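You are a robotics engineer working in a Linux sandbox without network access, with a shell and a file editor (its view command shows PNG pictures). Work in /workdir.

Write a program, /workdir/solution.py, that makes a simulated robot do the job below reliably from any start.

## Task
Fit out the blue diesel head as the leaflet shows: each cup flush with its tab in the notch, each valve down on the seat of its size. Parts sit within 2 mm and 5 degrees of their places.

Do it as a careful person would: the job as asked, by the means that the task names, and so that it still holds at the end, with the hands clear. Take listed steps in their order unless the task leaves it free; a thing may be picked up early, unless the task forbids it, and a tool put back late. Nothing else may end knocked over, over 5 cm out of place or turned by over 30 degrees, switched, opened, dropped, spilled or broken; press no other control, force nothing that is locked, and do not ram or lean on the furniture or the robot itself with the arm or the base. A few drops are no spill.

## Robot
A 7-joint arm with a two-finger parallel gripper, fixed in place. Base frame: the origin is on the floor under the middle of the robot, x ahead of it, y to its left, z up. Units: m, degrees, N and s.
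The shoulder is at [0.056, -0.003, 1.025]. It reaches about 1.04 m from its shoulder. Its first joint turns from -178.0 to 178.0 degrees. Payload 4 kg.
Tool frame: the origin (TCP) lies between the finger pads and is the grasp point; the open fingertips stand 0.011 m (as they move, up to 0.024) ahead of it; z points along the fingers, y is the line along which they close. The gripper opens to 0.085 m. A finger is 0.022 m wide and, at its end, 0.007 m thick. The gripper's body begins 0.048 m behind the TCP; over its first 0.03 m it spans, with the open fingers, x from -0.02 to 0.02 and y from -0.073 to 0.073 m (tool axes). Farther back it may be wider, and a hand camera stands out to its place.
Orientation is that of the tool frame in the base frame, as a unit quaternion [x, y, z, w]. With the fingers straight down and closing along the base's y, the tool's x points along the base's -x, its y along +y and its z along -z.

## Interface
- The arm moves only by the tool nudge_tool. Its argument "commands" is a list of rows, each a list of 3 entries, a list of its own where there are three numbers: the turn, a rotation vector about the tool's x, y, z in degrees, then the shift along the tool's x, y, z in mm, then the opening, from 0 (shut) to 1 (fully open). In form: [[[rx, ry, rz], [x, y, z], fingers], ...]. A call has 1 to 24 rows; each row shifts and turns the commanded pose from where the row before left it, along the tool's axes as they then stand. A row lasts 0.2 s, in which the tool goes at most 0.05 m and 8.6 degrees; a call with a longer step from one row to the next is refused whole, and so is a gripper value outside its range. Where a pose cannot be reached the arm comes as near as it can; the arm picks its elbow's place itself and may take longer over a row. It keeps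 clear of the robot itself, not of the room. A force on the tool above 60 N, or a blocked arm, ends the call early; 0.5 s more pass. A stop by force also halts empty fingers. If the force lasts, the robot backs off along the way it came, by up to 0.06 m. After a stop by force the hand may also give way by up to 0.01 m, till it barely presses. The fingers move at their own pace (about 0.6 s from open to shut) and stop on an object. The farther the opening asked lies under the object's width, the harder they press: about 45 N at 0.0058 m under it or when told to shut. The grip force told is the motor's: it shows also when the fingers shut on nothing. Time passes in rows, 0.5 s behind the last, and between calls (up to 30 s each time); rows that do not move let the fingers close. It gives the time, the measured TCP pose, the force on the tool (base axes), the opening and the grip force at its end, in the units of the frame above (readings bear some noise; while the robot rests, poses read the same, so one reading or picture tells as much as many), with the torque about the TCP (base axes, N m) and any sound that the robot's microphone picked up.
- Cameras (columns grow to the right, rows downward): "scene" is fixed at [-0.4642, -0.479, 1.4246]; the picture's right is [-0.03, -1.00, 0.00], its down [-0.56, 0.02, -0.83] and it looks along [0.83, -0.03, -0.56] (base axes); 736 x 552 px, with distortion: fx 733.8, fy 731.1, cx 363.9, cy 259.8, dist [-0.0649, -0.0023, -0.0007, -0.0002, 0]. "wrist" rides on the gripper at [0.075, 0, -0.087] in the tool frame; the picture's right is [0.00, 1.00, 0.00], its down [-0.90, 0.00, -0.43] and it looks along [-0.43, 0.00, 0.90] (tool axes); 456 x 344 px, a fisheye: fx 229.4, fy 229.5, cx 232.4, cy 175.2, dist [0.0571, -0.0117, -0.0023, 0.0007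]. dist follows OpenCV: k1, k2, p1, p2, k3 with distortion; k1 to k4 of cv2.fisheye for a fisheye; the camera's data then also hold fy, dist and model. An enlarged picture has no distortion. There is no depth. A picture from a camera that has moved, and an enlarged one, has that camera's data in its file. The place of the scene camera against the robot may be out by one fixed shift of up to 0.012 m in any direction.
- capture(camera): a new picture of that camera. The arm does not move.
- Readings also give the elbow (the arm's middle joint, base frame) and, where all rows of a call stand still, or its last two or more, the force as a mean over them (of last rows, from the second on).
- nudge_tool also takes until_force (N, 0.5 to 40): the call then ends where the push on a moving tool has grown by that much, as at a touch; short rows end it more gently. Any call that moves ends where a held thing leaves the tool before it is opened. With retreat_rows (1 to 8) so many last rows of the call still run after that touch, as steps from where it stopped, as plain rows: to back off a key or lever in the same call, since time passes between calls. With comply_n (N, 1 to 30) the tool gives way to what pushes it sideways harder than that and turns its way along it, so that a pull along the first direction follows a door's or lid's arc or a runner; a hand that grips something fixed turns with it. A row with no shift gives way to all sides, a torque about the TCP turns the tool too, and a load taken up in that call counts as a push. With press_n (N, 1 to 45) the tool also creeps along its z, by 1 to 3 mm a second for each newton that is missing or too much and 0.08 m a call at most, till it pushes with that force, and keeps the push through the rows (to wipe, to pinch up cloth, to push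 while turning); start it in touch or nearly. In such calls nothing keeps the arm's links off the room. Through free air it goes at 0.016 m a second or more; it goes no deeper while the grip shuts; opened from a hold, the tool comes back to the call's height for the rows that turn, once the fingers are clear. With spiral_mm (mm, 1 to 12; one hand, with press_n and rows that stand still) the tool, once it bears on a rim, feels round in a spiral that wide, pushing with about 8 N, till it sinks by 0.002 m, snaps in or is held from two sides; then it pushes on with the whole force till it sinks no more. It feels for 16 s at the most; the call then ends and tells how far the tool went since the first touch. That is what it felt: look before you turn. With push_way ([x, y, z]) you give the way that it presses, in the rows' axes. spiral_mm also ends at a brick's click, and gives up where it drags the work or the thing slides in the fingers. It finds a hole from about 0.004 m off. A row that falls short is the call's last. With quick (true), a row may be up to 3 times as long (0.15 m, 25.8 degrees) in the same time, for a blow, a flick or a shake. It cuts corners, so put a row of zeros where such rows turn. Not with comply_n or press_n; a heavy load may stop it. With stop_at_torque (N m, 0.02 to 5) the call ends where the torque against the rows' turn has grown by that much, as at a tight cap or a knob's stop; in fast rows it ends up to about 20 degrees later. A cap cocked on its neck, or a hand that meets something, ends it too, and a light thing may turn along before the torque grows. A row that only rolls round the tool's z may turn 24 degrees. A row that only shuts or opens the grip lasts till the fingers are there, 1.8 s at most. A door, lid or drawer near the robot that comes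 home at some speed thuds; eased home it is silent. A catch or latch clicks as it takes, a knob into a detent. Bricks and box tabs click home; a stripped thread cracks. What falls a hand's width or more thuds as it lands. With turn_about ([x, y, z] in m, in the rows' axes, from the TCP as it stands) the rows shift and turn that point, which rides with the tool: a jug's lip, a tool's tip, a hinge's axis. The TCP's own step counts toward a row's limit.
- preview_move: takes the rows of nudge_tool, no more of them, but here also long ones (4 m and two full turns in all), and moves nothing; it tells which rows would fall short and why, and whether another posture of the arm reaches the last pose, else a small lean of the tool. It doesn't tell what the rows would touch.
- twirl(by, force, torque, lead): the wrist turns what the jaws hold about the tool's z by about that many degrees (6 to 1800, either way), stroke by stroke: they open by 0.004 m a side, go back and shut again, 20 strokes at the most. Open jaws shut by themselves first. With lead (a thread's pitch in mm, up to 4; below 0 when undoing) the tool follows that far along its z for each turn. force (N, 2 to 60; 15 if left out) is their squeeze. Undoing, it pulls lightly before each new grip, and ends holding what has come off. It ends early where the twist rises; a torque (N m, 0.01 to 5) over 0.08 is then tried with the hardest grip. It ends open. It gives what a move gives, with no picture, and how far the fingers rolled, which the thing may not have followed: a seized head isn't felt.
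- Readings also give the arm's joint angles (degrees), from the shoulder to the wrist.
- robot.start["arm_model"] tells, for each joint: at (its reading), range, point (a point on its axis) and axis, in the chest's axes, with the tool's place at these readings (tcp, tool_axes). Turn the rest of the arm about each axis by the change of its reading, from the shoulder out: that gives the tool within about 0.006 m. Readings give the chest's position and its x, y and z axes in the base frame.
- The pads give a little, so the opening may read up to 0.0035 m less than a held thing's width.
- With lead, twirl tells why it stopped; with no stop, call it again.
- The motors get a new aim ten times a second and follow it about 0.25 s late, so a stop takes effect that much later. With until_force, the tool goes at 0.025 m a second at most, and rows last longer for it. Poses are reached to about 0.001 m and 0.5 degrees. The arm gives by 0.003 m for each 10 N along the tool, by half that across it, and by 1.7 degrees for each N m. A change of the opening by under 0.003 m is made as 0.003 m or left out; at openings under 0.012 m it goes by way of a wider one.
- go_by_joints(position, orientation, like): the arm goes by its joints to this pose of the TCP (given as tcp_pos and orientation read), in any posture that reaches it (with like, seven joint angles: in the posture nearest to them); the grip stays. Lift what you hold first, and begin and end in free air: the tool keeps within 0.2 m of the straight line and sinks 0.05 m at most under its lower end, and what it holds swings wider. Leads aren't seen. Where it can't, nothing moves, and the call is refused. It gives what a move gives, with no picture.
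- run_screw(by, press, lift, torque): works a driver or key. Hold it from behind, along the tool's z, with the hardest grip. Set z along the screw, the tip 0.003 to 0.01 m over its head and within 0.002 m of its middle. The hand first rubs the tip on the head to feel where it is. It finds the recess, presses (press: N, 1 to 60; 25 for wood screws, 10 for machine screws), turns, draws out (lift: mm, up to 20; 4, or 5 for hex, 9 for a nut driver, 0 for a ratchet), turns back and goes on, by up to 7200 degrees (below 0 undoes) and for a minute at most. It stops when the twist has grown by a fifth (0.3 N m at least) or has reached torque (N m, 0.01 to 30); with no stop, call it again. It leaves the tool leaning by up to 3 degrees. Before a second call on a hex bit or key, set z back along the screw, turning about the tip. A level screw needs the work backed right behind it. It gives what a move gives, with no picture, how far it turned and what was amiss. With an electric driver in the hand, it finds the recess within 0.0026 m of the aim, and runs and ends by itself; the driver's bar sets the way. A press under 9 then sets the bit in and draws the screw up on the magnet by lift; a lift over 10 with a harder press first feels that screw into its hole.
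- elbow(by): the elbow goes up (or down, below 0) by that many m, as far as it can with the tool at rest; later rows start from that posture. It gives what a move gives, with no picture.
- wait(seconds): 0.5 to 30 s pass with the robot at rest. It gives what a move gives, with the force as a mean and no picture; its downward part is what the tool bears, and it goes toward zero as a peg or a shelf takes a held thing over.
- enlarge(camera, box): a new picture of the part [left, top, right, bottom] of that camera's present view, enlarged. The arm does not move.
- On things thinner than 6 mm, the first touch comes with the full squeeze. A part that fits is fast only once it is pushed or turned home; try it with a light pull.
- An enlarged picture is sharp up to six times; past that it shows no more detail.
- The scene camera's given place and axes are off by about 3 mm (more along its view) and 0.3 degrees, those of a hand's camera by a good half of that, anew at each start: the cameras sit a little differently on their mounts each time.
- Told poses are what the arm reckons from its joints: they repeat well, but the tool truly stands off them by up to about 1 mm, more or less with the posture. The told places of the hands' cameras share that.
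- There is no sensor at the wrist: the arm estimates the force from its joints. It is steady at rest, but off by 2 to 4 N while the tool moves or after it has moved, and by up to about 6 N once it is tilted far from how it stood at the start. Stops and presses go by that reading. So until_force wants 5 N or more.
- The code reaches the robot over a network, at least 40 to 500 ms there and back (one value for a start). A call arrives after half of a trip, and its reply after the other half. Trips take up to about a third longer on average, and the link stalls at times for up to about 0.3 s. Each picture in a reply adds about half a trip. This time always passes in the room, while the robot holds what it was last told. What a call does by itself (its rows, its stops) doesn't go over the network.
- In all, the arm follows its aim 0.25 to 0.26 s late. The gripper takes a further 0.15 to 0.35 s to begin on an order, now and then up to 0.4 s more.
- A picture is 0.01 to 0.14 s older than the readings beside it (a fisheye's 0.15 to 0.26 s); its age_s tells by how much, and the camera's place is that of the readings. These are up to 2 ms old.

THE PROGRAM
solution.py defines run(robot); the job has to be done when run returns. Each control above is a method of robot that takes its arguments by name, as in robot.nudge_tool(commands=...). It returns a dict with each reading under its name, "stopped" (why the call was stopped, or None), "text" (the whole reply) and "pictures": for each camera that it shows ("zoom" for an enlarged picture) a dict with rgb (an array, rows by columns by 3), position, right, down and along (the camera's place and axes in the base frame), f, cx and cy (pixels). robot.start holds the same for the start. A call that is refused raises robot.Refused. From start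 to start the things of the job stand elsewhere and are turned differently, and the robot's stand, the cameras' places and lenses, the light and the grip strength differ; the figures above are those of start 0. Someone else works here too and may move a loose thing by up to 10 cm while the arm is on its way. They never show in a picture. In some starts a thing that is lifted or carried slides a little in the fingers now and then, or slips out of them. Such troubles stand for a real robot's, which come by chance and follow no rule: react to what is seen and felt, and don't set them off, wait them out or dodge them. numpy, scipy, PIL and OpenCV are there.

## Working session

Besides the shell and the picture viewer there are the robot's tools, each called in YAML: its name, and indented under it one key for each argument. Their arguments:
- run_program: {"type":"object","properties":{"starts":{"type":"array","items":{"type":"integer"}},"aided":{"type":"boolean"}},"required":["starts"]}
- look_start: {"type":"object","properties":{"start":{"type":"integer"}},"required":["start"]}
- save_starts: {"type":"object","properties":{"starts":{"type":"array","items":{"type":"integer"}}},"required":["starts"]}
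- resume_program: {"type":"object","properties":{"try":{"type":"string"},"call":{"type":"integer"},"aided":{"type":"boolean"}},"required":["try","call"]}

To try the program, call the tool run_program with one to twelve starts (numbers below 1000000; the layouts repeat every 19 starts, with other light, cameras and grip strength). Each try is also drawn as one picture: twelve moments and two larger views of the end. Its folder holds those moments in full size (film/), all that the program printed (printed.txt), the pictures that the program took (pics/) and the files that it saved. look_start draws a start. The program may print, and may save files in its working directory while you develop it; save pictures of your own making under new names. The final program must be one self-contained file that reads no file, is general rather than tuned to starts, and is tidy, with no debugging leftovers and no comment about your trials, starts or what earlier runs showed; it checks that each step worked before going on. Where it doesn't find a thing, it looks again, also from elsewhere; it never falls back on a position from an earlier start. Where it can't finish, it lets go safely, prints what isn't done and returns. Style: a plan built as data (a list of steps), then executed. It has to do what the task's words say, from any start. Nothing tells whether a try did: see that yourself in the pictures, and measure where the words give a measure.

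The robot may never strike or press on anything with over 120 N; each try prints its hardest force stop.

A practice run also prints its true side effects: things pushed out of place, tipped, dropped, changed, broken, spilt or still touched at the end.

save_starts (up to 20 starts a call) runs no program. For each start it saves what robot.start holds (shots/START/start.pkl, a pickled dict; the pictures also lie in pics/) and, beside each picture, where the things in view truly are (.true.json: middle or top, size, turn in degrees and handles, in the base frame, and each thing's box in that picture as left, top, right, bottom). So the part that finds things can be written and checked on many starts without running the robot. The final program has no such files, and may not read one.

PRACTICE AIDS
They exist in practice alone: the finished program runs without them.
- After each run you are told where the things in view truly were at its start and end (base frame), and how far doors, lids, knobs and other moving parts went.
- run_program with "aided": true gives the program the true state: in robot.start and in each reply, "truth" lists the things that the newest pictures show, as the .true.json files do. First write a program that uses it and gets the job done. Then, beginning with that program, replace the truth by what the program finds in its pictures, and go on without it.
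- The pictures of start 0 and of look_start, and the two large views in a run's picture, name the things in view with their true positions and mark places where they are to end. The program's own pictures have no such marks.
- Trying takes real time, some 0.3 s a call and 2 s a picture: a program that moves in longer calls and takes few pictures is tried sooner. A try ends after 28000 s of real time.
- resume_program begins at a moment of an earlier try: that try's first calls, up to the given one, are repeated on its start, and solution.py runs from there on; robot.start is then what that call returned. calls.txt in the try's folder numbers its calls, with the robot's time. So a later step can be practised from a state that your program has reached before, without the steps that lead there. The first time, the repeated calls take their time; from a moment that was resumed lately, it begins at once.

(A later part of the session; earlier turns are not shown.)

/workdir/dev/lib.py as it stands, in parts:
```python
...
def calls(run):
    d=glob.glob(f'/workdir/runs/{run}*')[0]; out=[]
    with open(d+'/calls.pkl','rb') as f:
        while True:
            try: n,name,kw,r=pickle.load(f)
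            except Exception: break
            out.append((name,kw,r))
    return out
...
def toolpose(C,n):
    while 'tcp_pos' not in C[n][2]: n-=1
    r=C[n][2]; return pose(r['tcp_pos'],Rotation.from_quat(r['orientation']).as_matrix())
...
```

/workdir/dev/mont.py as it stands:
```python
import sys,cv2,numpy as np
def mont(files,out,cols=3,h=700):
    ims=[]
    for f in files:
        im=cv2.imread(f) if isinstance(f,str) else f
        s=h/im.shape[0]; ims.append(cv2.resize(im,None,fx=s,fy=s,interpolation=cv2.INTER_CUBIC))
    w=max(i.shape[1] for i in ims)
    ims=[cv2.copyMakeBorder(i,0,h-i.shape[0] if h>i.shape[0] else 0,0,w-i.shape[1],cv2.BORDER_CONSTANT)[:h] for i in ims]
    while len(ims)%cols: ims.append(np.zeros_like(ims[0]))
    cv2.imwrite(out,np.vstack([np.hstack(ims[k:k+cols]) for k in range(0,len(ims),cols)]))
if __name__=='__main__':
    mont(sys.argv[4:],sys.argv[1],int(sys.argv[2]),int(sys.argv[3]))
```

```bash
cd /workdir/dev; cat > moves.py <<'E'
from lib import *
# prints changes of the truth of things that are not near the tool
C=calls(sys.argv[1]); name=sys.argv[2]; last=None
for n,(nm,kw,r) in enumerate(C):
    for t in r.get('truth') or []:
        if name in t['name']:
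            s=(t['centre'],t['yaw'],t['tilt'])
            if s!=last: print(n,nm,r.get('time_s'),s,toolpose(C,n)[:3,3],r.get('force')); last=s
E
python3 moves.py 013_start0 block; grep -E "grip \(|gripped|measure .* valve" ../runs/013_start0/log.txt | cut -c1-170 | sed -n 7,30p
```

```text
0 start 0.0 ([0.311, -0.426, 0.76], -139.0, 0) [ 0.3078 -0.3413  1.0884] [0.0, 0.0, 0.0]
17 nudge_tool 37.5 ([0.043, -0.926, 0.755], -135.0, 0) [ 0.146  -0.7496  0.9436] [0.0, -1.4, 0.4]
17 nudge_tool 37.5 ([-0.014, -0.87, 0.747], -135.0, 0) [ 0.146  -0.7496  0.9436] [0.0, -1.4, 0.4]
17 nudge_tool 37.5 ([0.311, -0.426, 0.76], -139.0, 0) [ 0.146  -0.7496  0.9436] [0.0, -1.4, 0.4]
18 capture None ([0.043, -0.926, 0.755], -135.0, 0) [ 0.146  -0.7496  0.9436] None
18 capture None ([-0.014, -0.87, 0.747], -135.0, 0) [ 0.146  -0.7496  0.9436] None
19 enlarge None ([0.043, -0.926, 0.755], -135.0, 0) [ 0.146  -0.7496  0.9436] None
19 enlarge None ([-0.014, -0.87, 0.747], -135.0, 0) [ 0.146  -0.7496  0.9436] None
20 nudge_tool 44.5 ([0.043, -0.926, 0.755], -135.0, 0) [ 0.1416 -0.7797  0.8265] [-2.2, -2.0, -0.5]
20 nudge_tool 44.5 ([-0.014, -0.87, 0.747], -135.0, 0) [ 0.1416 -0.7797  0.8265] [-2.2, -2.0, -0.5]
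21 nudge_tool 45.5 ([0.043, -0.926, 0.755], -135.0, 0) [ 0.1415 -0.7812  0.8075] [-0.1, -0.2, -0.5]
21 nudge_tool 45.5 ([-0.014, -0.87, 0.747], -135.0, 0) [ 0.1415 -0.7812  0.8075] [-0.1, -0.2, -0.5]
22 enlarge None ([0.043, -0.926, 0.755], -135.0, 0) [ 0.1415 -0.7812  0.8075] None
22 enlarge None ([-0.014, -0.87, 0.747], -135.0, 0) [ 0.1415 -0.7812  0.8075] None
23 nudge_tool 46.9 ([0.043, -0.926, 0.755], -135.0, 0) [ 0.1427 -0.7801  0.7889] [-1.6, 1.1, -0.8]
23 nudge_tool 46.9 ([-0.014, -0.87, 0.747], -135.0, 0) [ 0.1427 -0.7801  0.7889] [-1.6, 1.1, -0.8]
24 nudge_tool 48.9 ([0.043, -0.926, 0.755], -135.0, 0) [ 0.1419 -0.7821  0.7725] [-0.9, 0.6, 0.2]
24 nudge_tool 48.9 ([-0.014, -0.87, 0.747], -135.0, 0) [ 0.1419 -0.7821  0.7725] [-0.9, 0.6, 0.2]
25 nudge_tool 50.1 ([0.043, -0.926, 0.755], -135.0, 0) [ 0.142  -0.7821  0.7728] [-1.1, 0.5, 0.7]
25 nudge_tool 50.1 ([-0.014, -0.87, 0.747], -135.0, 0) [ 0.142  -0.7821  0.7728] [-1.1, 0.5, 0.7]
26 enlarge None ([0.043, -0.926, 0.755], -135.0, 0) [ 0.142  -0.7821  0.7728] None
26 enlarge None ([-0.014, -0.87, 0.747], -135.0, 0) [ 0.142  -0.7821  0.7728] None
27 nudge_tool 52.0 ([0.043, -0.926, 0.755], -135.0, 0) [ 0.1421 -0.7815  0.7932] [-1.1, -0.1, -0.3]
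27 nudge_tool 52.0 ([-0.014, -0.87, 0.747], -135.0, 0) [ 0.1421 -0.7815  0.7932] [-1.1, -0.1, -0.3]
28 enlarge None ([0.043, -0.926, 0.755], -135.0, 0) [ 0.1421 -0.7815  0.7932] None
28 enlarge None ([-0.014, -0.87, 0.747], -135.0, 0) [ 0.1421 -0.7815  0.7932] None
29 nudge_tool 57.8 ([0.317, -0.421, 0.76], -141.0, 0) [ 0.216  -0.4791  0.7874] [-4.2, -1.6, 7.7]
45 nudge_tool 83.6 ([0.043, -0.926, 0.755], -135.0, 0) [ 0.2488 -0.6598  0.9015] [-0.9, -1.3, 1.0]
45 nudge_tool 83.6 ([-0.014, -0.87, 0.747], -135.0, 0) [ 0.2488 -0.6598  0.9015] [-0.9, -1.3, 1.0]
46 enlarge None ([0.317, -0.421, 0.76], -141.0, 0) [ 0.2488 -0.6598  0.9015] None
46 enlarge None ([0.043, -0.926, 0.755], -135.0, 0) [ 0.2488 -0.6598  0.9015] None
46 enlarge None ([-0.014, -0.87, 0.747], -135.0, 0) [ 0.2488 -0.6598  0.9015] None
47 enlarge None ([0.317, -0.421, 0.76], -141.0, 0) [ 0.2488 -0.6598  0.9015] None
47 enlarge None ([0.043, -0.926, 0.755], -135.0, 0) [ 0.2488 -0.6598  0.9015] None
47 enlarge None ([-0.014, -0.87, 0.747], -135.0, 0) [ 0.2488 -0.6598  0.9015] None
48 nudge_tool 85.3 ([0.317, -0.421, 0.76], -141.0, 0) [ 0.2482 -0.6586  0.8915] [-0.3, -2.1, -2.4]
48 nudge_tool 85.3 ([0.043, -0.926, 0.755], -135.0, 0) [ 0.2482 -0.6586  0.8915] [-0.3, -2.1, -2.4]
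48 nudge_tool 85.3 ([-0.014, -0.87, 0.747], -135.0, 0) [ 0.2482 -0.6586  0.8915] [-0.3, -2.1, -2.4]
49 nudge_tool 86.3 ([0.317, -0.421, 0.76], -141.0, 0) [ 0.249  -0.6598  0.8902] [0.1, -1.5, -0.5]
49 nudge_tool 86.3 ([0.043, -0.926, 0.755], -135.0, 0) [ 0.249  -0.6598  0.8902] [0.1, -1.5, -0.5]
49 nudge_tool 86.3 ([-0.014, -0.87, 0.747], -135.0, 0) [ 0.249  -0.6598  0.8902] [0.1, -1.5, -0.5]
50 nudge_tool 87.3 ([0.317, -0.421, 0.76], -141.0, 0) [ 0.2492 -0.6588  0.8908] [-1.0, -0.7, -0.3]
50 nudge_tool 87.3 ([0.043, -0.926, 0.755], -135.0, 0) [ 0.2492 -0.6588  0.8908] [-1.0, -0.7, -0.3]
50 nudge_tool 87.3 ([-0.014, -0.87, 0.747], -135.0, 0) [ 0.2492 -0.6588  0.8908] [-1.0, -0.7, -0.3]
51 nudge_tool 90.7 ([0.317, -0.421, 0.76], -141.0, 0) [ 0.2485 -0.6591  0.8808] [-1.3, -0.3, 1.7]
51 nudge_tool 90.7 ([0.043, -0.926, 0.755], -135.0, 0) [ 0.2485 -0.6591  0.8808] [-1.3, -0.3, 1.7]
51 nudge_tool 90.7 ([-0.014, -0.87, 0.747], -135.0, 0) [ 0.2485 -0.6591  0.8808] [-1.3, -0.3, 1.7]
52 nudge_tool 92.2 ([0.317, -0.421, 0.76], -141.0, 0) [ 0.2492 -0.6592  0.8815] [-1.0, -0.2, -0.4]
52 nudge_tool 92.2 ([0.043, -0.926, 0.755], -135.0, 0) [ 0.2492 -0.6592  0.8815] [-1.0, -0.2, -0.4]
52 nudge_tool 92.2 ([-0.014, -0.87, 0.747], -135.0, 0) [ 0.2492 -0.6592  0.8815] [-1.0, -0.2, -0.4]
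53 nudge_tool 93.4 ([0.317, -0.421, 0.76], -141.0, 0) [ 0.2492 -0.6592  0.8815] [-1.0, -0.3, -0.3]
53 nudge_tool 93.4 ([0.043, -0.926, 0.755], -135.0, 0) [ 0.2492 -0.6592  0.8815] [-1.0, -0.3, -0.3]
53 nudge_tool 93.4 ([-0.014, -0.87, 0.747], -135.0, 0) [ 0.2492 -0.6592  0.8815] [-1.0, -0.3, -0.3]
54 nudge_tool 95.3 ([0.317, -0.421, 0.76], -141.0, 0) [ 0.2483 -0.6592  0.9215] [-1.3, -1.5, -1.7]
54 nudge_tool 95.3 ([0.043, -0.926, 0.755], -135.0, 0) [ 0.2483 -0.6592  0.9215] [-1.3, -1.5, -1.7]
54 nudge_tool 95.3 ([-0.014, -0.87, 0.747], -135.0, 0) [ 0.2483 -0.6592  0.9215] [-1.3, -1.5, -1.7]
55 enlarge None ([0.317, -0.421, 0.76], -141.0, 0) [ 0.2483 -0.6592  0.9215] None
55 enlarge None ([0.043, -0.926, 0.755], -135.0, 0) [ 0.2483 -0.6592  0.9215] None
55 enlarge None ([-0.014, -0.87, 0.747], -135.0, 0) [ 0.2483 -0.6592  0.9215] None
56 enlarge None ([0.317, -0.421, 0.76], -141.0, 0) [ 0.2483 -0.6592  0.9215] None
56 enlarge None ([0.043, -0.926, 0.755], -135.0, 0) [ 0.2483 -0.6592  0.9215] None
56 enlarge None ([-0.014, -0.87, 0.747], -135.0, 0) [ 0.2483 -0.6592  0.9215] None
57 nudge_tool 97.6 ([0.317, -0.421, 0.76], -141.0, 0) [ 0.1707 -0.6297  0.9446] [-1.1, -0.9, -1.3]
57 nudge_tool 97.6 ([-0.014, -0.87, 0.747], -135.0, 0) [ 0.1707 -0.6297  0.9446] [-1.1, -0.9, -1.3]
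57 nudge_tool 97.6 ([0.043, -0.926, 0.755], -135.0, 0) [ 0.1707 -0.6297  0.9446] [-1.1, -0.9, -1.3]
58 capture None ([0.317, -0.421, 0.76], -141.0, 0) [ 0.1707 -0.6297  0.9446] None
58 capture None ([-0.014, -0.87, 0.747], -135.0, 0) [ 0.1707 -0.6297  0.9446] None
58 capture None ([0.043, -0.926, 0.755], -135.0, 0) [ 0.1707 -0.6297  0.9446] None
59 enlarge None ([0.317, -0.421, 0.76], -141.0, 0) [ 0.1707 -0.6297  0.9446] None
59 enlarge None ([-0.014, -0.87, 0.747], -135.0, 0) [ 0.1707 -0.6297  0.9446] None
59 enlarge None ([0.043, -0.926, 0.755], -135.0, 0) [ 0.1707 -0.6297  0.9446] None
60 nudge_tool 101.8 ([0.317, -0.421, 0.76], -141.0, 0) [ 0.1563 -0.6165  0.8078] [-0.9, 0.4, 0.0]
60 nudge_tool 101.8 ([-0.014, -0.87, 0.747], -135.0, 0) [ 0.1563 -0.6165  0.8078] [-0.9, 0.4, 0.0]
60 nudge_tool 101.8 ([0.043, -0.926, 0.755], -135.0, 0) [ 0.1563 -0.6165  0.8078] [-0.9, 0.4, 0.0]
61 enlarge None ([0.317, -0.421, 0.76], -141.0, 0) [ 0.1563 -0.6165  0.8078] None
61 enlarge None ([-0.014, -0.87, 0.747], -135.0, 0) [ 0.1563 -0.6165  0.8078] None
61 enlarge None ([0.043, -0.926, 0.755], -135.0, 0) [ 0.1563 -0.6165  0.8078] None
62 nudge_tool 103.2 ([0.317, -0.421, 0.76], -141.0, 0) [ 0.1555 -0.6156  0.7888] [-2.2, -0.8, 1.0]
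62 nudge_tool 103.2 ([-0.014, -0.87, 0.747], -135.0, 0) [ 0.1555 -0.6156  0.7888] [-2.2, -0.8, 1.0]
62 nudge_tool 103.2 ([0.043, -0.926, 0.755], -135.0, 0) [ 0.1555 -0.6156  0.7888] [-2.2, -0.8, 1.0]
63 nudge_tool 105.2 ([0.317, -0.421, 0.76], -141.0, 0) [ 0.1566 -0.6164  0.7728] [-0.6, -1.0, 1.4]
63 nudge_tool 105.2 ([-0.014, -0.87, 0.747], -135.0, 0) [ 0.1566 -0.6164  0.7728] [-0.6, -1.0, 1.4]
63 nudge_tool 105.2 ([0.043, -0.926, 0.755], -135.0, 0) [ 0.1566 -0.6164  0.7728] [-0.6, -1.0, 1.4]
64 nudge_tool 106.4 ([0.317, -0.421, 0.76], -141.0, 0) [ 0.1566 -0.6164  0.7729] [0.0, -0.8, 1.7]
64 nudge_tool 106.4 ([-0.014, -0.87, 0.747], -135.0, 0) [ 0.1566 -0.6164  0.7729] [0.0, -0.8, 1.7]
64 nudge_tool 106.4 ([0.043, -0.926, 0.755], -135.0, 0) [ 0.1566 -0.6164  0.7729] [0.0, -0.8, 1.7]
65 enlarge None ([0.317, -0.421, 0.76], -141.0, 0) [ 0.1566 -0.6164  0.7729] None
65 enlarge None ([-0.014, -0.87, 0.747], -135.0, 0) [ 0.1566 -0.6164  0.7729] None
65 enlarge None ([0.043, -0.926, 0.755], -135.0, 0) [ 0.1566 -0.6164  0.7729] None
66 nudge_tool 108.3 ([0.317, -0.421, 0.76], -141.0, 0) [ 0.1564 -0.6162  0.7935] [-0.9, -0.2, -2.1]
66 nudge_tool 108.3 ([-0.014, -0.87, 0.747], -135.0, 0) [ 0.1564 -0.6162  0.7935] [-0.9, -0.2, -2.1]
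66 nudge_tool 108.3 ([0.043, -0.926, 0.755], -135.0, 0) [ 0.1564 -0.6162  0.7935] [-0.9, -0.2, -2.1]
67 nudge_tool 111.7 ([0.317, -0.421, 0.76], -141.0, 0) [ 0.3053 -0.6016  0.9021] [-1.1, 0.1, 0.1]
67 nudge_tool 111.7 ([0.043, -0.926, 0.755], -135.0, 0) [ 0.3053 -0.6016  0.9021] [-1.1, 0.1, 0.1]
67 nudge_tool 111.7 ([-0.014, -0.87, 0.747], -135.0, 0) [ 0.3053 -0.6016  0.9021] [-1.1, 0.1, 0.1]
68 enlarge None ([0.317, -0.421, 0.76], -141.0, 0) [ 0.3053 -0.6016  0.9021] None
68 enlarge None ([0.043, -0.926, 0.755], -135.0, 0) [ 0.3053 -0.6016  0.9021] None
68 enlarge None ([-0.014, -0.87, 0.747], -135.0, 0) [ 0.3053 -0.6016  0.9021] None
69 enlarge None ([0.317, -0.421, 0.76], -141.0, 0) [ 0.3053 -0.6016  0.9021] None
69 enlarge None ([0.043, -0.926, 0.755], -135.0, 0) [ 0.3053 -0.6016  0.9021] None
69 enlarge None ([-0.014, -0.87, 0.747], -135.0, 0) [ 0.3053 -0.6016  0.9021] None
70 nudge_tool 113.3 ([0.317, -0.421, 0.76], -141.0, 0) [ 0.3056 -0.6027  0.8905] [0.4, -0.5, 1.4]
70 nudge_tool 113.3 ([0.043, -0.926, 0.755], -135.0, 0) [ 0.3056 -0.6027  0.8905] [0.4, -0.5, 1.4]
70 nudge_tool 113.3 ([-0.014, -0.87, 0.747], -135.0, 0) [ 0.3056 -0.6027  0.8905] [0.4, -0.5, 1.4]
71 nudge_tool 114.3 ([0.317, -0.421, 0.76], -141.0, 0) [ 0.3056 -0.6027  0.8907] [0.4, -0.6, 1.4]
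71 nudge_tool 114.3 ([0.043, -0.926, 0.755], -135.0, 0) [ 0.3056 -0.6027  0.8907] [0.4, -0.6, 1.4]
71 nudge_tool 114.3 ([-0.014, -0.87, 0.747], -135.0, 0) [ 0.3056 -0.6027  0.8907] [0.4, -0.6, 1.4]
72 nudge_tool 115.3 ([0.317, -0.421, 0.76], -141.0, 0) [ 0.3056 -0.603   0.8892] [0.2, 0.3, 1.0]
72 nudge_tool 115.3 ([0.043, -0.926, 0.755], -135.0, 0) [ 0.3056 -0.603   0.8892] [0.2, 0.3, 1.0]
72 nudge_tool 115.3 ([-0.014, -0.87, 0.747], -135.0, 0) [ 0.3056 -0.603   0.8892] [0.2, 0.3, 1.0]
73 nudge_tool 116.3 ([0.317, -0.421, 0.76], -141.0, 0) [ 0.3057 -0.6032  0.8903] [0.7, -0.6, -0.1]
73 nudge_tool 116.3 ([0.043, -0.926, 0.755], -135.0, 0) [ 0.3057 -0.6032  0.8903] [0.7, -0.6, -0.1]
73 nudge_tool 116.3 ([-0.014, -0.87, 0.747], -135.0, 0) [ 0.3057 -0.6032  0.8903] [0.7, -0.6, -0.1]
74 nudge_tool 117.3 ([0.317, -0.421, 0.76], -141.0, 0) [ 0.3066 -0.6033  0.8901] [0.1, -0.1, -0.4]
74 nudge_tool 117.3 ([0.043, -0.926, 0.755], -135.0, 0) [ 0.3066 -0.6033  0.8901] [0.1, -0.1, -0.4]
74 nudge_tool 117.3 ([-0.014, -0.87, 0.747], -135.0, 0) [ 0.3066 -0.6033  0.8901] [0.1, -0.1, -0.4]
75 nudge_tool 120.1 ([0.317, -0.421, 0.76], -141.0, 0) [ 0.3055 -0.6028  0.8857] [-0.7, -0.5, 0.0]
75 nudge_tool 120.1 ([0.043, -0.926, 0.755], -135.0, 0) [ 0.3055 -0.6028  0.8857] [-0.7, -0.5, 0.0]
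75 nudge_tool 120.1 ([-0.014, -0.87, 0.747], -135.0, 0) [ 0.3055 -0.6028  0.8857] [-0.7, -0.5, 0.0]
76 nudge_tool 128.9 ([0.317, -0.421, 0.76], -141.0, 0) [ 0.3048 -0.602   0.8802] [-1.4, -1.3, 0.0]
76 nudge_tool 128.9 ([0.043, -0.926, 0.755], -135.0, 0) [ 0.3048 -0.602   0.8802] [-1.4, -1.3, 0.0]
76 nudge_tool 128.9 ([-0.014, -0.87, 0.747], -135.0, 0) [ 0.3048 -0.602   0.8802] [-1.4, -1.3, 0.0]
77 nudge_tool 130.4 ([0.317, -0.421, 0.76], -141.0, 0) [ 0.3041 -0.6017  0.8804] [-1.1, -1.5, 0.3]
77 nudge_tool 130.4 ([0.043, -0.926, 0.755], -135.0, 0) [ 0.3041 -0.6017  0.8804] [-1.1, -1.5, 0.3]
77 nudge_tool 130.4 ([-0.014, -0.87, 0.747], -135.0, 0) [ 0.3041 -0.6017  0.8804] [-1.1, -1.5, 0.3]
78 nudge_tool 131.6 ([0.317, -0.421, 0.76], -141.0, 0) [ 0.3041 -0.6017  0.8804] [-1.1, -1.4, 0.3]
78 nudge_tool 131.6 ([0.043, -0.926, 0.755], -135.0, 0) [ 0.3041 -0.6017  0.8804] [-1.1, -1.4, 0.3]
78 nudge_tool 131.6 ([-0.014, -0.87, 0.747], -135.0, 0) [ 0.3041 -0.6017  0.8804] [-1.1, -1.4, 0.3]
79 nudge_tool 133.4 ([0.317, -0.421, 0.76], -141.0, 0) [ 0.304  -0.6015  0.9204] [-0.9, -0.4, -1.0]
79 nudge_tool 133.4 ([0.043, -0.926, 0.755], -135.0, 0) [ 0.304  -0.6015  0.9204] [-0.9, -0.4, -1.0]
80 enlarge None ([0.317, -0.421, 0.76], -141.0, 0) [ 0.304  -0.6015  0.9204] None
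80 enlarge None ([0.043, -0.926, 0.755], -135.0, 0) [ 0.304  -0.6015  0.9204] None
81 enlarge None ([0.317, -0.421, 0.76], -141.0, 0) [ 0.304  -0.6015  0.9204] None
81 enlarge None ([0.043, -0.926, 0.755], -135.0, 0) [ 0.304  -0.6015  0.9204] None
82 nudge_tool 135.4 ([0.317, -0.421, 0.76], -141.0, 0) [ 0.3059 -0.6037  0.8887] [-1.9, -1.6, 0.4]
82 nudge_tool 135.4 ([0.043, -0.926, 0.755], -135.0, 0) [ 0.3059 -0.6037  0.8887] [-1.9, -1.6, 0.4]
82 nudge_tool 135.4 ([-0.014, -0.87, 0.747], -135.0, 0) [ 0.3059 -0.6037  0.8887] [-1.9, -1.6, 0.4]
83 nudge_tool 139.4 ([0.317, -0.421, 0.76], -141.0, 0) [ 0.3059 -0.6033  0.8787] [-1.1, 0.2, 2.2]
83 nudge_tool 139.4 ([0.043, -0.926, 0.755], -135.0, 0) [ 0.3059 -0.6033  0.8787] [-1.1, 0.2, 2.2]
83 nudge_tool 139.4 ([-0.014, -0.87, 0.747], -135.0, 0) [ 0.3059 -0.6033  0.8787] [-1.1, 0.2, 2.2]
84 nudge_tool 141.6 ([0.317, -0.421, 0.76], -141.0, 0) [ 0.3055 -0.6045  0.8785] [-2.5, 1.2, 7.6]
84 nudge_tool 141.6 ([0.043, -0.926, 0.755], -135.0, 0) [ 0.3055 -0.6045  0.8785] [-2.5, 1.2, 7.6]
84 nudge_tool 141.6 ([-0.014, -0.87, 0.747], -135.0, 0) [ 0.3055 -0.6045  0.8785] [-2.5, 1.2, 7.6]
85 nudge_tool 143.4 ([0.317, -0.421, 0.76], -141.0, 0) [ 0.3061 -0.604   0.913 ] [-1.4, -2.1, -1.2]
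85 nudge_tool 143.4 ([0.043, -0.926, 0.755], -135.0, 0) [ 0.3061 -0.604   0.913 ] [-1.4, -2.1, -1.2]
85 nudge_tool 143.4 ([-0.014, -0.87, 0.747], -135.0, 0) [ 0.3061 -0.604   0.913 ] [-1.4, -2.1, -1.2]
86 enlarge None ([0.317, -0.421, 0.76], -141.0, 0) [ 0.3061 -0.604   0.913 ] None
86 enlarge None ([0.043, -0.926, 0.755], -135.0, 0) [ 0.3061 -0.604   0.913 ] None
86 enlarge None ([-0.014, -0.87, 0.747], -135.0, 0) [ 0.3061 -0.604   0.913 ] None
87 enlarge None ([0.317, -0.421, 0.76], -141.0, 0) [ 0.3061 -0.604   0.913 ] None
87 enlarge None ([0.043, -0.926, 0.755], -135.0, 0) [ 0.3061 -0.604   0.913 ] None
87 enlarge None ([-0.014, -0.87, 0.747], -135.0, 0) [ 0.3061 -0.604   0.913 ] None
88 nudge_tool 145.4 ([0.317, -0.421, 0.76], -141.0, 0) [ 0.2235 -0.5783  0.9456] [-1.3, -0.3, 0.4]
88 nudge_tool 145.4 ([-0.014, -0.87, 0.747], -135.0, 0) [ 0.2235 -0.5783  0.9456] [-1.3, -0.3, 0.4]
88 nudge_tool 145.4 ([0.043, -0.926, 0.755], -135.0, 0) [ 0.2235 -0.5783  0.9456] [-1.3, -0.3, 0.4]
89 capture None ([0.317, -0.421, 0.76], -141.0, 0) [ 0.2235 -0.5783  0.9456] None
89 capture None ([-0.014, -0.87, 0.747], -135.0, 0) [ 0.2235 -0.5783  0.9456] None
89 capture None ([0.043, -0.926, 0.755], -135.0, 0) [ 0.2235 -0.5783  0.9456] None
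90 enlarge None ([0.317, -0.421, 0.76], -141.0, 0) [ 0.2235 -0.5783  0.9456] None
90 enlarge None ([-0.014, -0.87, 0.747], -135.0, 0) [ 0.2235 -0.5783  0.9456] None
90 enlarge None ([0.043, -0.926, 0.755], -135.0, 0) [ 0.2235 -0.5783  0.9456] None
< truncated lines 162-200 >
...014, -0.87, 0.747], -135.0, 0) [ 0.2886 -0.6728  0.9493] [-1.7, -0.8, 1.6]
131 nudge_tool 212.5 ([0.317, -0.421, 0.76], -141.0, 0) [ 0.2897 -0.6729  0.9479] [-1.4, 0.7, 0.1]
131 nudge_tool 212.5 ([0.043, -0.926, 0.755], -135.0, 0) [ 0.2897 -0.6729  0.9479] [-1.4, 0.7, 0.1]
131 nudge_tool 212.5 ([-0.014, -0.87, 0.747], -135.0, 0) [ 0.2897 -0.6729  0.9479] [-1.4, 0.7, 0.1]
132 nudge_tool 213.5 ([0.317, -0.421, 0.76], -141.0, 0) [ 0.2895 -0.6719  0.9487] [-1.9, 1.2, 0.1]
132 nudge_tool 213.5 ([0.043, -0.926, 0.755], -135.0, 0) [ 0.2895 -0.6719  0.9487] [-1.9, 1.2, 0.1]
132 nudge_tool 213.5 ([-0.014, -0.87, 0.747], -135.0, 0) [ 0.2895 -0.6719  0.9487] [-1.9, 1.2, 0.1]
133 nudge_tool 214.5 ([0.317, -0.421, 0.76], -141.0, 0) [ 0.2904 -0.6726  0.9485] [-1.1, -0.9, 0.2]
133 nudge_tool 214.5 ([0.043, -0.926, 0.755], -135.0, 0) [ 0.2904 -0.6726  0.9485] [-1.1, -0.9, 0.2]
133 nudge_tool 214.5 ([-0.014, -0.87, 0.747], -135.0, 0) [ 0.2904 -0.6726  0.9485] [-1.1, -0.9, 0.2]
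134 nudge_tool 215.5 ([0.317, -0.421, 0.76], -141.0, 0) [ 0.2892 -0.6728  0.9482] [-1.3, -0.4, 0.0]
134 nudge_tool 215.5 ([0.043, -0.926, 0.755], -135.0, 0) [ 0.2892 -0.6728  0.9482] [-1.3, -0.4, 0.0]
134 nudge_tool 215.5 ([-0.014, -0.87, 0.747], -135.0, 0) [ 0.2892 -0.6728  0.9482] [-1.3, -0.4, 0.0]
135 nudge_tool 219.5 ([0.317, -0.421, 0.76], -141.0, 0) [ 0.2896 -0.6735  0.9367] [-4.1, 0.6, 0.6]
135 nudge_tool 219.5 ([0.043, -0.926, 0.755], -135.0, 0) [ 0.2896 -0.6735  0.9367] [-4.1, 0.6, 0.6]
135 nudge_tool 219.5 ([-0.014, -0.87, 0.747], -135.0, 0) [ 0.2896 -0.6735  0.9367] [-4.1, 0.6, 0.6]
136 nudge_tool 224.1 ([0.317, -0.421, 0.76], -141.0, 0) [ 0.2893 -0.6734  0.8826] [-3.4, 1.5, 4.7]
136 nudge_tool 224.1 ([0.043, -0.926, 0.755], -135.0, 0) [ 0.2893 -0.6734  0.8826] [-3.4, 1.5, 4.7]
136 nudge_tool 224.1 ([-0.014, -0.87, 0.747], -135.0, 0) [ 0.2893 -0.6734  0.8826] [-3.4, 1.5, 4.7]
137 nudge_tool 225.6 ([0.317, -0.421, 0.76], -141.0, 0) [ 0.2901 -0.6731  0.8814] [-1.4, 0.7, 2.4]
137 nudge_tool 225.6 ([0.043, -0.926, 0.755], -135.0, 0) [ 0.2901 -0.6731  0.8814] [-1.4, 0.7, 2.4]
137 nudge_tool 225.6 ([-0.014, -0.87, 0.747], -135.0, 0) [ 0.2901 -0.6731  0.8814] [-1.4, 0.7, 2.4]
138 nudge_tool 226.8 ([0.317, -0.421, 0.76], -141.0, 0) [ 0.2901 -0.6731  0.8814] [-1.4, 0.6, 2.4]
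138 nudge_tool 226.8 ([0.043, -0.926, 0.755], -135.0, 0) [ 0.2901 -0.6731  0.8814] [-1.4, 0.6, 2.4]
138 nudge_tool 226.8 ([-0.014, -0.87, 0.747], -135.0, 0) [ 0.2901 -0.6731  0.8814] [-1.4, 0.6, 2.4]
139 nudge_tool 228.6 ([0.317, -0.421, 0.76], -141.0, 0) [ 0.2886 -0.6736  0.9218] [-0.4, 0.5, -1.5]
139 nudge_tool 228.6 ([0.043, -0.926, 0.755], -135.0, 0) [ 0.2886 -0.6736  0.9218] [-0.4, 0.5, -1.5]
139 nudge_tool 228.6 ([-0.014, -0.87, 0.747], -135.0, 0) [ 0.2886 -0.6736  0.9218] [-0.4, 0.5, -1.5]
140 enlarge None ([0.317, -0.421, 0.76], -141.0, 0) [ 0.2886 -0.6736  0.9218] None
140 enlarge None ([0.043, -0.926, 0.755], -135.0, 0) [ 0.2886 -0.6736  0.9218] None
140 enlarge None ([-0.014, -0.87, 0.747], -135.0, 0) [ 0.2886 -0.6736  0.9218] None
141 enlarge None ([0.317, -0.421, 0.76], -141.0, 0) [ 0.2886 -0.6736  0.9218] None
141 enlarge None ([0.043, -0.926, 0.755], -135.0, 0) [ 0.2886 -0.6736  0.9218] None
141 enlarge None ([-0.014, -0.87, 0.747], -135.0, 0) [ 0.2886 -0.6736  0.9218] None
142 nudge_tool 232.2 ([0.317, -0.421, 0.76], -141.0, 0) [ 0.3858 -0.3734  0.9456] [-2.3, -0.1, 1.7]
205 nudge_tool 319.1 ([0.043, -0.926, 0.755], -135.0, 0) [ 0.221  -0.6809  0.9766] [-2.2, -0.2, -0.2]
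205 nudge_tool 319.1 ([-0.014, -0.87, 0.747], -135.0, 0) [ 0.221  -0.6809  0.9766] [-2.2, -0.2, -0.2]
206 enlarge None ([0.317, -0.421, 0.76], -141.0, 0) [ 0.221  -0.6809  0.9766] None
206 enlarge None ([0.043, -0.926, 0.755], -135.0, 0) [ 0.221  -0.6809  0.9766] None
206 enlarge None ([-0.014, -0.87, 0.747], -135.0, 0) [ 0.221  -0.6809  0.9766] None
207 enlarge None ([0.317, -0.421, 0.76], -141.0, 0) [ 0.221  -0.6809  0.9766] None
207 enlarge None ([0.043, -0.926, 0.755], -135.0, 0) [ 0.221  -0.6809  0.9766] None
207 enlarge None ([-0.014, -0.87, 0.747], -135.0, 0) [ 0.221  -0.6809  0.9766] None
208 nudge_tool 321.4 ([0.317, -0.421, 0.76], -141.0, 0) [ 0.2594 -0.6988  0.9721] [-1.0, -1.1, 1.1]
208 nudge_tool 321.4 ([0.043, -0.926, 0.755], -135.0, 0) [ 0.2594 -0.6988  0.9721] [-1.0, -1.1, 1.1]
208 nudge_tool 321.4 ([-0.014, -0.87, 0.747], -135.0, 0) [ 0.2594 -0.6988  0.9721] [-1.0, -1.1, 1.1]
209 enlarge None ([0.317, -0.421, 0.76], -141.0, 0) [ 0.2594 -0.6988  0.9721] None
209 enlarge None ([0.043, -0.926, 0.755], -135.0, 0) [ 0.2594 -0.6988  0.9721] None
209 enlarge None ([-0.014, -0.87, 0.747], -135.0, 0) [ 0.2594 -0.6988  0.9721] None
210 nudge_tool 323.0 ([0.317, -0.421, 0.76], -141.0, 0) [ 0.2596 -0.7002  0.95  ] [-0.8, 1.3, 1.4]
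210 nudge_tool 323.0 ([0.043, -0.926, 0.755], -135.0, 0) [ 0.2596 -0.7002  0.95  ] [-0.8, 1.3, 1.4]
210 nudge_tool 323.0 ([-0.014, -0.87, 0.747], -135.0, 0) [ 0.2596 -0.7002  0.95  ] [-0.8, 1.3, 1.4]
211 nudge_tool 324.0 ([0.317, -0.421, 0.76], -141.0, 0) [ 0.2609 -0.6995  0.9485] [-0.9, -0.7, -0.3]
211 nudge_tool 324.0 ([0.043, -0.926, 0.755], -135.0, 0) [ 0.2609 -0.6995  0.9485] [-0.9, -0.7, -0.3]
211 nudge_tool 324.0 ([-0.014, -0.87, 0.747], -135.0, 0) [ 0.2609 -0.6995  0.9485] [-0.9, -0.7, -0.3]
212 nudge_tool 325.0 ([0.317, -0.421, 0.76], -141.0, 0) [ 0.2618 -0.6993  0.9483] [-1.7, -1.1, -1.6]
212 nudge_tool 325.0 ([0.043, -0.926, 0.755], -135.0, 0) [ 0.2618 -0.6993  0.9483] [-1.7, -1.1, -1.6]
212 nudge_tool 325.0 ([-0.014, -0.87, 0.747], -135.0, 0) [ 0.2618 -0.6993  0.9483] [-1.7, -1.1, -1.6]
213 nudge_tool 326.0 ([0.317, -0.421, 0.76], -141.0, 0) [ 0.2605 -0.7005  0.9479] [-0.8, -1.4, -1.4]
213 nudge_tool 326.0 ([0.043, -0.926, 0.755], -135.0, 0) [ 0.2605 -0.7005  0.9479] [-0.8, -1.4, -1.4]
213 nudge_tool 326.0 ([-0.014, -0.87, 0.747], -135.0, 0) [ 0.2605 -0.7005  0.9479] [-0.8, -1.4, -1.4]
214 nudge_tool 326.9 ([0.317, -0.421, 0.76], -141.0, 0) [ 0.2617 -0.6997  0.9493] [-1.7, -1.9, -1.4]
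214 nudge_tool 326.9 ([0.043, -0.926, 0.755], -135.0, 0) [ 0.2617 -0.6997  0.9493] [-1.7, -1.9, -1.4]
214 nudge_tool 326.9 ([-0.014, -0.87, 0.747], -135.0, 0) [ 0.2617 -0.6997  0.9493] [-1.7, -1.9, -1.4]
215 nudge_tool 331.3 ([0.317, -0.421, 0.76], -141.0, 0) [ 0.2612 -0.7002  0.9378] [-1.8, -1.0, 1.6]
215 nudge_tool 331.3 ([0.043, -0.926, 0.755], -135.0, 0) [ 0.2612 -0.7002  0.9378] [-1.8, -1.0, 1.6]
215 nudge_tool 331.3 ([-0.014, -0.87, 0.747], -135.0, 0) [ 0.2612 -0.7002  0.9378] [-1.8, -1.0, 1.6]
216 nudge_tool 335.9 ([0.317, -0.421, 0.76], -141.0, 0) [ 0.261  -0.7002  0.8814] [-4.1, -1.9, 2.1]
216 nudge_tool 335.9 ([0.043, -0.926, 0.755], -135.0, 0) [ 0.261  -0.7002  0.8814] [-4.1, -1.9, 2.1]
216 nudge_tool 335.9 ([-0.014, -0.87, 0.747], -135.0, 0) [ 0.261  -0.7002  0.8814] [-4.1, -1.9, 2.1]
217 nudge_tool 337.2 ([0.317, -0.421, 0.76], -141.0, 0) [ 0.2624 -0.6994  0.8808] [-2.4, -2.2, 1.4]
217 nudge_tool 337.2 ([0.043, -0.926, 0.755], -135.0, 0) [ 0.2624 -0.6994  0.8808] [-2.4, -2.2, 1.4]
217 nudge_tool 337.2 ([-0.014, -0.87, 0.747], -135.0, 0) [ 0.2624 -0.6994  0.8808] [-2.4, -2.2, 1.4]
218 nudge_tool 338.2 ([0.317, -0.421, 0.76], -141.0, 0) [ 0.2621 -0.6994  0.8809] [-2.5, -2.1, 1.2]
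218 nudge_tool 338.2 ([0.043, -0.926, 0.755], -135.0, 0) [ 0.2621 -0.6994  0.8809] [-2.5, -2.1, 1.2]
218 nudge_tool 338.2 ([-0.014, -0.87, 0.747], -135.0, 0) [ 0.2621 -0.6994  0.8809] [-2.5, -2.1, 1.2]
219 nudge_tool 340.0 ([0.317, -0.421, 0.76], -141.0, 0) [ 0.2618 -0.6997  0.921 ] [0.3, -1.5, 0.5]
219 nudge_tool 340.0 ([0.043, -0.926, 0.755], -135.0, 0) [ 0.2618 -0.6997  0.921 ] [0.3, -1.5, 0.5]
219 nudge_tool 340.0 ([-0.014, -0.87, 0.747], -135.0, 0) [ 0.2618 -0.6997  0.921 ] [0.3, -1.5, 0.5]
220 enlarge None ([0.317, -0.421, 0.76], -141.0, 0) [ 0.2618 -0.6997  0.921 ] None
220 enlarge None ([0.043, -0.926, 0.755], -135.0, 0) [ 0.2618 -0.6997  0.921 ] None
220 enlarge None ([-0.014, -0.87, 0.747], -135.0, 0) [ 0.2618 -0.6997  0.921 ] None
221 enlarge None ([0.317, -0.421, 0.76], -141.0, 0) [ 0.2618 -0.6997  0.921 ] None
221 enlarge None ([0.043, -0.926, 0.755], -135.0, 0) [ 0.2618 -0.6997  0.921 ] None
221 enlarge None ([-0.014, -0.87, 0.747], -135.0, 0) [ 0.2618 -0.6997  0.921 ] None
222 nudge_tool 343.4 ([0.317, -0.421, 0.76], -141.0, 0) [ 0.3398 -0.4134  0.9452] [-1.2, -0.6, -0.2]
232 nudge_tool 357.8 ([0.043, -0.926, 0.755], -135.0, 0) [ 0.2765 -0.6251  0.978 ] [-1.2, -0.4, -1.7]
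232 nudge_tool 357.8 ([-0.014, -0.87, 0.747], -135.0, 0) [ 0.2765 -0.6251  0.978 ] [-1.2, -0.4, -1.7]
233 enlarge None ([0.317, -0.421, 0.76], -141.0, 0) [ 0.2765 -0.6251  0.978 ] None
233 enlarge None ([0.043, -0.926, 0.755], -135.0, 0) [ 0.2765 -0.6251  0.978 ] None
233 enlarge None ([-0.014, -0.87, 0.747], -135.0, 0) [ 0.2765 -0.6251  0.978 ] None
234 enlarge None ([0.317, -0.421, 0.76], -141.0, 0) [ 0.2765 -0.6251  0.978 ] None
234 enlarge None ([0.043, -0.926, 0.755], -135.0, 0) [ 0.2765 -0.6251  0.978 ] None
234 enlarge None ([-0.014, -0.87, 0.747], -135.0, 0) [ 0.2765 -0.6251  0.978 ] None
235 nudge_tool 360.1 ([0.317, -0.421, 0.76], -141.0, 0) [ 0.3172 -0.6432  0.9721] [0.1, -1.1, -0.4]
237 nudge_tool 361.7 ([0.043, -0.926, 0.755], -135.0, 0) [ 0.3175 -0.6434  0.95  ] [-1.9, -0.7, 0.6]
238 nudge_tool 362.7 ([0.317, -0.421, 0.76], -141.0, 0) [ 0.3174 -0.6434  0.95  ] [-1.9, -0.7, 0.7]
238 nudge_tool 362.7 ([0.043, -0.926, 0.755], -135.0, 0) [ 0.3174 -0.6434  0.95  ] [-1.9, -0.7, 0.7]
239 nudge_tool 363.7 ([0.317, -0.421, 0.76], -141.0, 0) [ 0.3186 -0.6432  0.9486] [-1.6, 0.9, 0.0]
239 nudge_tool 363.7 ([0.043, -0.926, 0.755], -135.0, 0) [ 0.3186 -0.6432  0.9486] [-1.6, 0.9, 0.0]
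240 nudge_tool 364.7 ([0.317, -0.421, 0.76], -141.0, 0) [ 0.3186 -0.6433  0.9488] [-1.6, 0.9, 0.0]
240 nudge_tool 364.7 ([0.043, -0.926, 0.755], -135.0, 0) [ 0.3186 -0.6433  0.9488] [-1.6, 0.9, 0.0]
241 nudge_tool 368.7 ([0.317, -0.421, 0.76], -141.0, 0) [ 0.3184 -0.6439  0.939 ] [-1.2, 0.8, 1.6]
241 nudge_tool 368.7 ([0.043, -0.926, 0.755], -135.0, 0) [ 0.3184 -0.6439  0.939 ] [-1.2, 0.8, 1.6]
241 nudge_tool 368.7 ([-0.014, -0.87, 0.747], -135.0, 0) [ 0.3184 -0.6439  0.939 ] [-1.2, 0.8, 1.6]
242 nudge_tool 373.3 ([0.317, -0.421, 0.76], -141.0, 0) [ 0.3181 -0.6441  0.8817] [-3.0, -1.1, 1.2]
242 nudge_tool 373.3 ([0.043, -0.926, 0.755], -135.0, 0) [ 0.3181 -0.6441  0.8817] [-3.0, -1.1, 1.2]
242 nudge_tool 373.3 ([-0.014, -0.87, 0.747], -135.0, 0) [ 0.3181 -0.6441  0.8817] [-3.0, -1.1, 1.2]
243 nudge_tool 374.7 ([0.317, -0.421, 0.76], -141.0, 0) [ 0.3189 -0.6444  0.8827] [-1.9, 0.6, 0.8]
243 nudge_tool 374.7 ([0.043, -0.926, 0.755], -135.0, 0) [ 0.3189 -0.6444  0.8827] [-1.9, 0.6, 0.8]
243 nudge_tool 374.7 ([-0.014, -0.87, 0.747], -135.0, 0) [ 0.3189 -0.6444  0.8827] [-1.9, 0.6, 0.8]
244 nudge_tool 375.9 ([0.317, -0.421, 0.76], -141.0, 0) [ 0.3189 -0.6444  0.8827] [-1.9, 0.6, 0.7]
244 nudge_tool 375.9 ([0.043, -0.926, 0.755], -135.0, 0) [ 0.3189 -0.6444  0.8827] [-1.9, 0.6, 0.7]
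244 nudge_tool 375.9 ([-0.014, -0.87, 0.747], -135.0, 0) [ 0.3189 -0.6444  0.8827] [-1.9, 0.6, 0.7]
245 nudge_tool 377.7 ([0.317, -0.421, 0.76], -141.0, 0) [ 0.3192 -0.6448  0.9224] [-0.9, -0.3, -1.2]
245 nudge_tool 377.7 ([0.043, -0.926, 0.755], -135.0, 0) [ 0.3192 -0.6448  0.9224] [-0.9, -0.3, -1.2]
245 nudge_tool 377.7 ([-0.014, -0.87, 0.747], -135.0, 0) [ 0.3192 -0.6448  0.9224] [-0.9, -0.3, -1.2]
246 enlarge None ([0.317, -0.421, 0.76], -141.0, 0) [ 0.3192 -0.6448  0.9224] None
246 enlarge None ([0.043, -0.926, 0.755], -135.0, 0) [ 0.3192 -0.6448  0.9224] None
246 enlarge None ([-0.014, -0.87, 0.747], -135.0, 0) [ 0.3192 -0.6448  0.9224] None
247 enlarge None ([0.317, -0.421, 0.76], -141.0, 0) [ 0.3192 -0.6448  0.9224] None
247 enlarge None ([0.043, -0.926, 0.755], -135.0, 0) [ 0.3192 -0.6448  0.9224] None
247 enlarge None ([-0.014, -0.87, 0.747], -135.0, 0) [ 0.3192 -0.6448  0.9224] None
248 nudge_tool 380.6 ([0.317, -0.421, 0.76], -141.0, 0) [ 0.4186 -0.4158  0.9462] [-0.8, 0.2, 1.2]
[90 145s] grip (np.float64(2.189273120169939), np.int64(-36), 8, 0.011903702958664667) 2
[96 154s] gripped 0.028 [1.3, -1.4, 0.7] [ 0.73 -0.3  15.04] [ 208.75 -569.25  757.96] TRUE [0.206, -0.569, 0.749] yaw -86.0 tilt 0 top 0.758
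[116 193s] measure large valve [ 334.77 -442.48  844.  ] yaw -0.00 tilt 0.00 0.931 0.923 TRUE [0.334, -0.442, 0.795] yaw -141.0 tilt 0 top 0.844
[116 193s] grip (17.41769324723594, np.float64(-188.1551856746921), 20, 0.008073462944624623) 0
[118 196s] measure large valve [ 335.26 -442.17  844.  ] yaw -0.00 tilt 0.00 0.877 0.851 TRUE [0.334, -0.442, 0.795] yaw -141.0 tilt 0 top 0.844
[123 201s] gripped 0.034 [-2.4, -0.5, 1.7] [ 1.41 -0.45 11.08] [ 335.3  -442.56  844.11] TRUE [0.334, -0.442, 0.795] yaw -141.0 tilt 0 top 0.844
[144 232s] measure large valve [ 342.92 -364.82  844.  ] yaw -0.00 tilt 0.00 0.926 0.959 TRUE [0.342, -0.364, 0.795] yaw -140.0 tilt 0 top 0.844
[144 232s] grip (20.398662076298717, np.float64(-197.19922682381673), 20, 0.007710633837465177) 1
[146 235s] measure large valve [ 343.33 -365.06  844.  ] yaw -0.00 tilt 0.00 0.669 0.779 TRUE [0.342, -0.364, 0.795] yaw -140.0 tilt 0 top 0.844
[150 240s] gripped 0.035 [-1.7, 0.6, 1.1] [ 0.7  -0.38 11.47] [ 344.08 -364.75  844.03] TRUE [0.342, -0.365, 0.795] yaw -140.0 tilt 1 top 0.844
[169 267s] measure large valve [ 260.32 -433.77  844.  ] yaw -0.00 tilt 0.00 0.943 0.912 TRUE [0.258, -0.434, 0.795] yaw -139.0 tilt 2 top 0.845
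[169 267s] grip (53.539909256005416, np.float64(-180.20632403075018), 20, 0.004820869881663558) 2
[171 271s] measure large valve [ 261.23 -433.71  844.  ] yaw -0.00 tilt 0.00 0.951 0.851 TRUE [0.258, -0.434, 0.795] yaw -139.0 tilt 2 top 0.845
[175 276s] gripped 0.035 [-3.5, -1.8, 0.6] [ 0.75 -0.18 11.33] [ 262.04 -433.83  843.99] TRUE [0.258, -0.434, 0.795] yaw -139.0 tilt 2 top 0.845
[196 304s] measure small valve [ 292.27 -477.35  844.  ] yaw 0.00 tilt 0.00 0.858 0.894 TRUE [0.291, -0.477, 0.795] yaw -140.0 tilt 0 top 0.844
[196 304s] grip (2.0, np.float64(-209.0491364692249), 20, 0.014005570409155843) 0
[198 307s] measure small valve [ 292.5  -477.34  844.  ] yaw 0.00 tilt 0.00 0.809 0.817 TRUE [0.291, -0.477, 0.795] yaw -140.0 tilt 0 top 0.844
[203 313s] gripped 0.027 [-1.5, -1.9, -0.5] [ 0.65 -0.33 11.24] [ 292.96 -476.97  843.98] TRUE [0.292, -0.476, 0.795] yaw -140.0 tilt 0 top 0.844
[224 343s] measure small valve [ 300.08 -399.85  844.  ] yaw 0.00 tilt 0.00 0.901 0.922 TRUE [0.299, -0.4, 0.795] yaw -141.0 tilt 0 top 0.844
[224 343s] grip (2.0, np.float64(-204.01184719189703), 20, 0.04436551997367984) 1
[226 347s] measure small valve [ 300.59 -400.47  844.  ] yaw 0.00 tilt 0.00 0.807 0.807 TRUE [0.299, -0.4, 0.795] yaw -141.0 tilt 0 top 0.844
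[230 351s] gripped 0.028 [-2.0, -0.7, 0.7] [ 1.79 -0.41 11.71] [ 300.27 -401.32  843.98] TRUE [0.299, -0.4, 0.795] yaw -141.0 tilt 0 top 0.844
[250 381s] measure small valve [ 377.04 -407.13  844.  ] yaw 0.00 tilt 0.00 0.852 0.917 TRUE [0.376, -0.407, 0.795] yaw -141.0 tilt 0 top 0.844
[250 381s] grip (2.0, np.float64(-197.08424881567507), 20, 0.01873263732724734) 2
```

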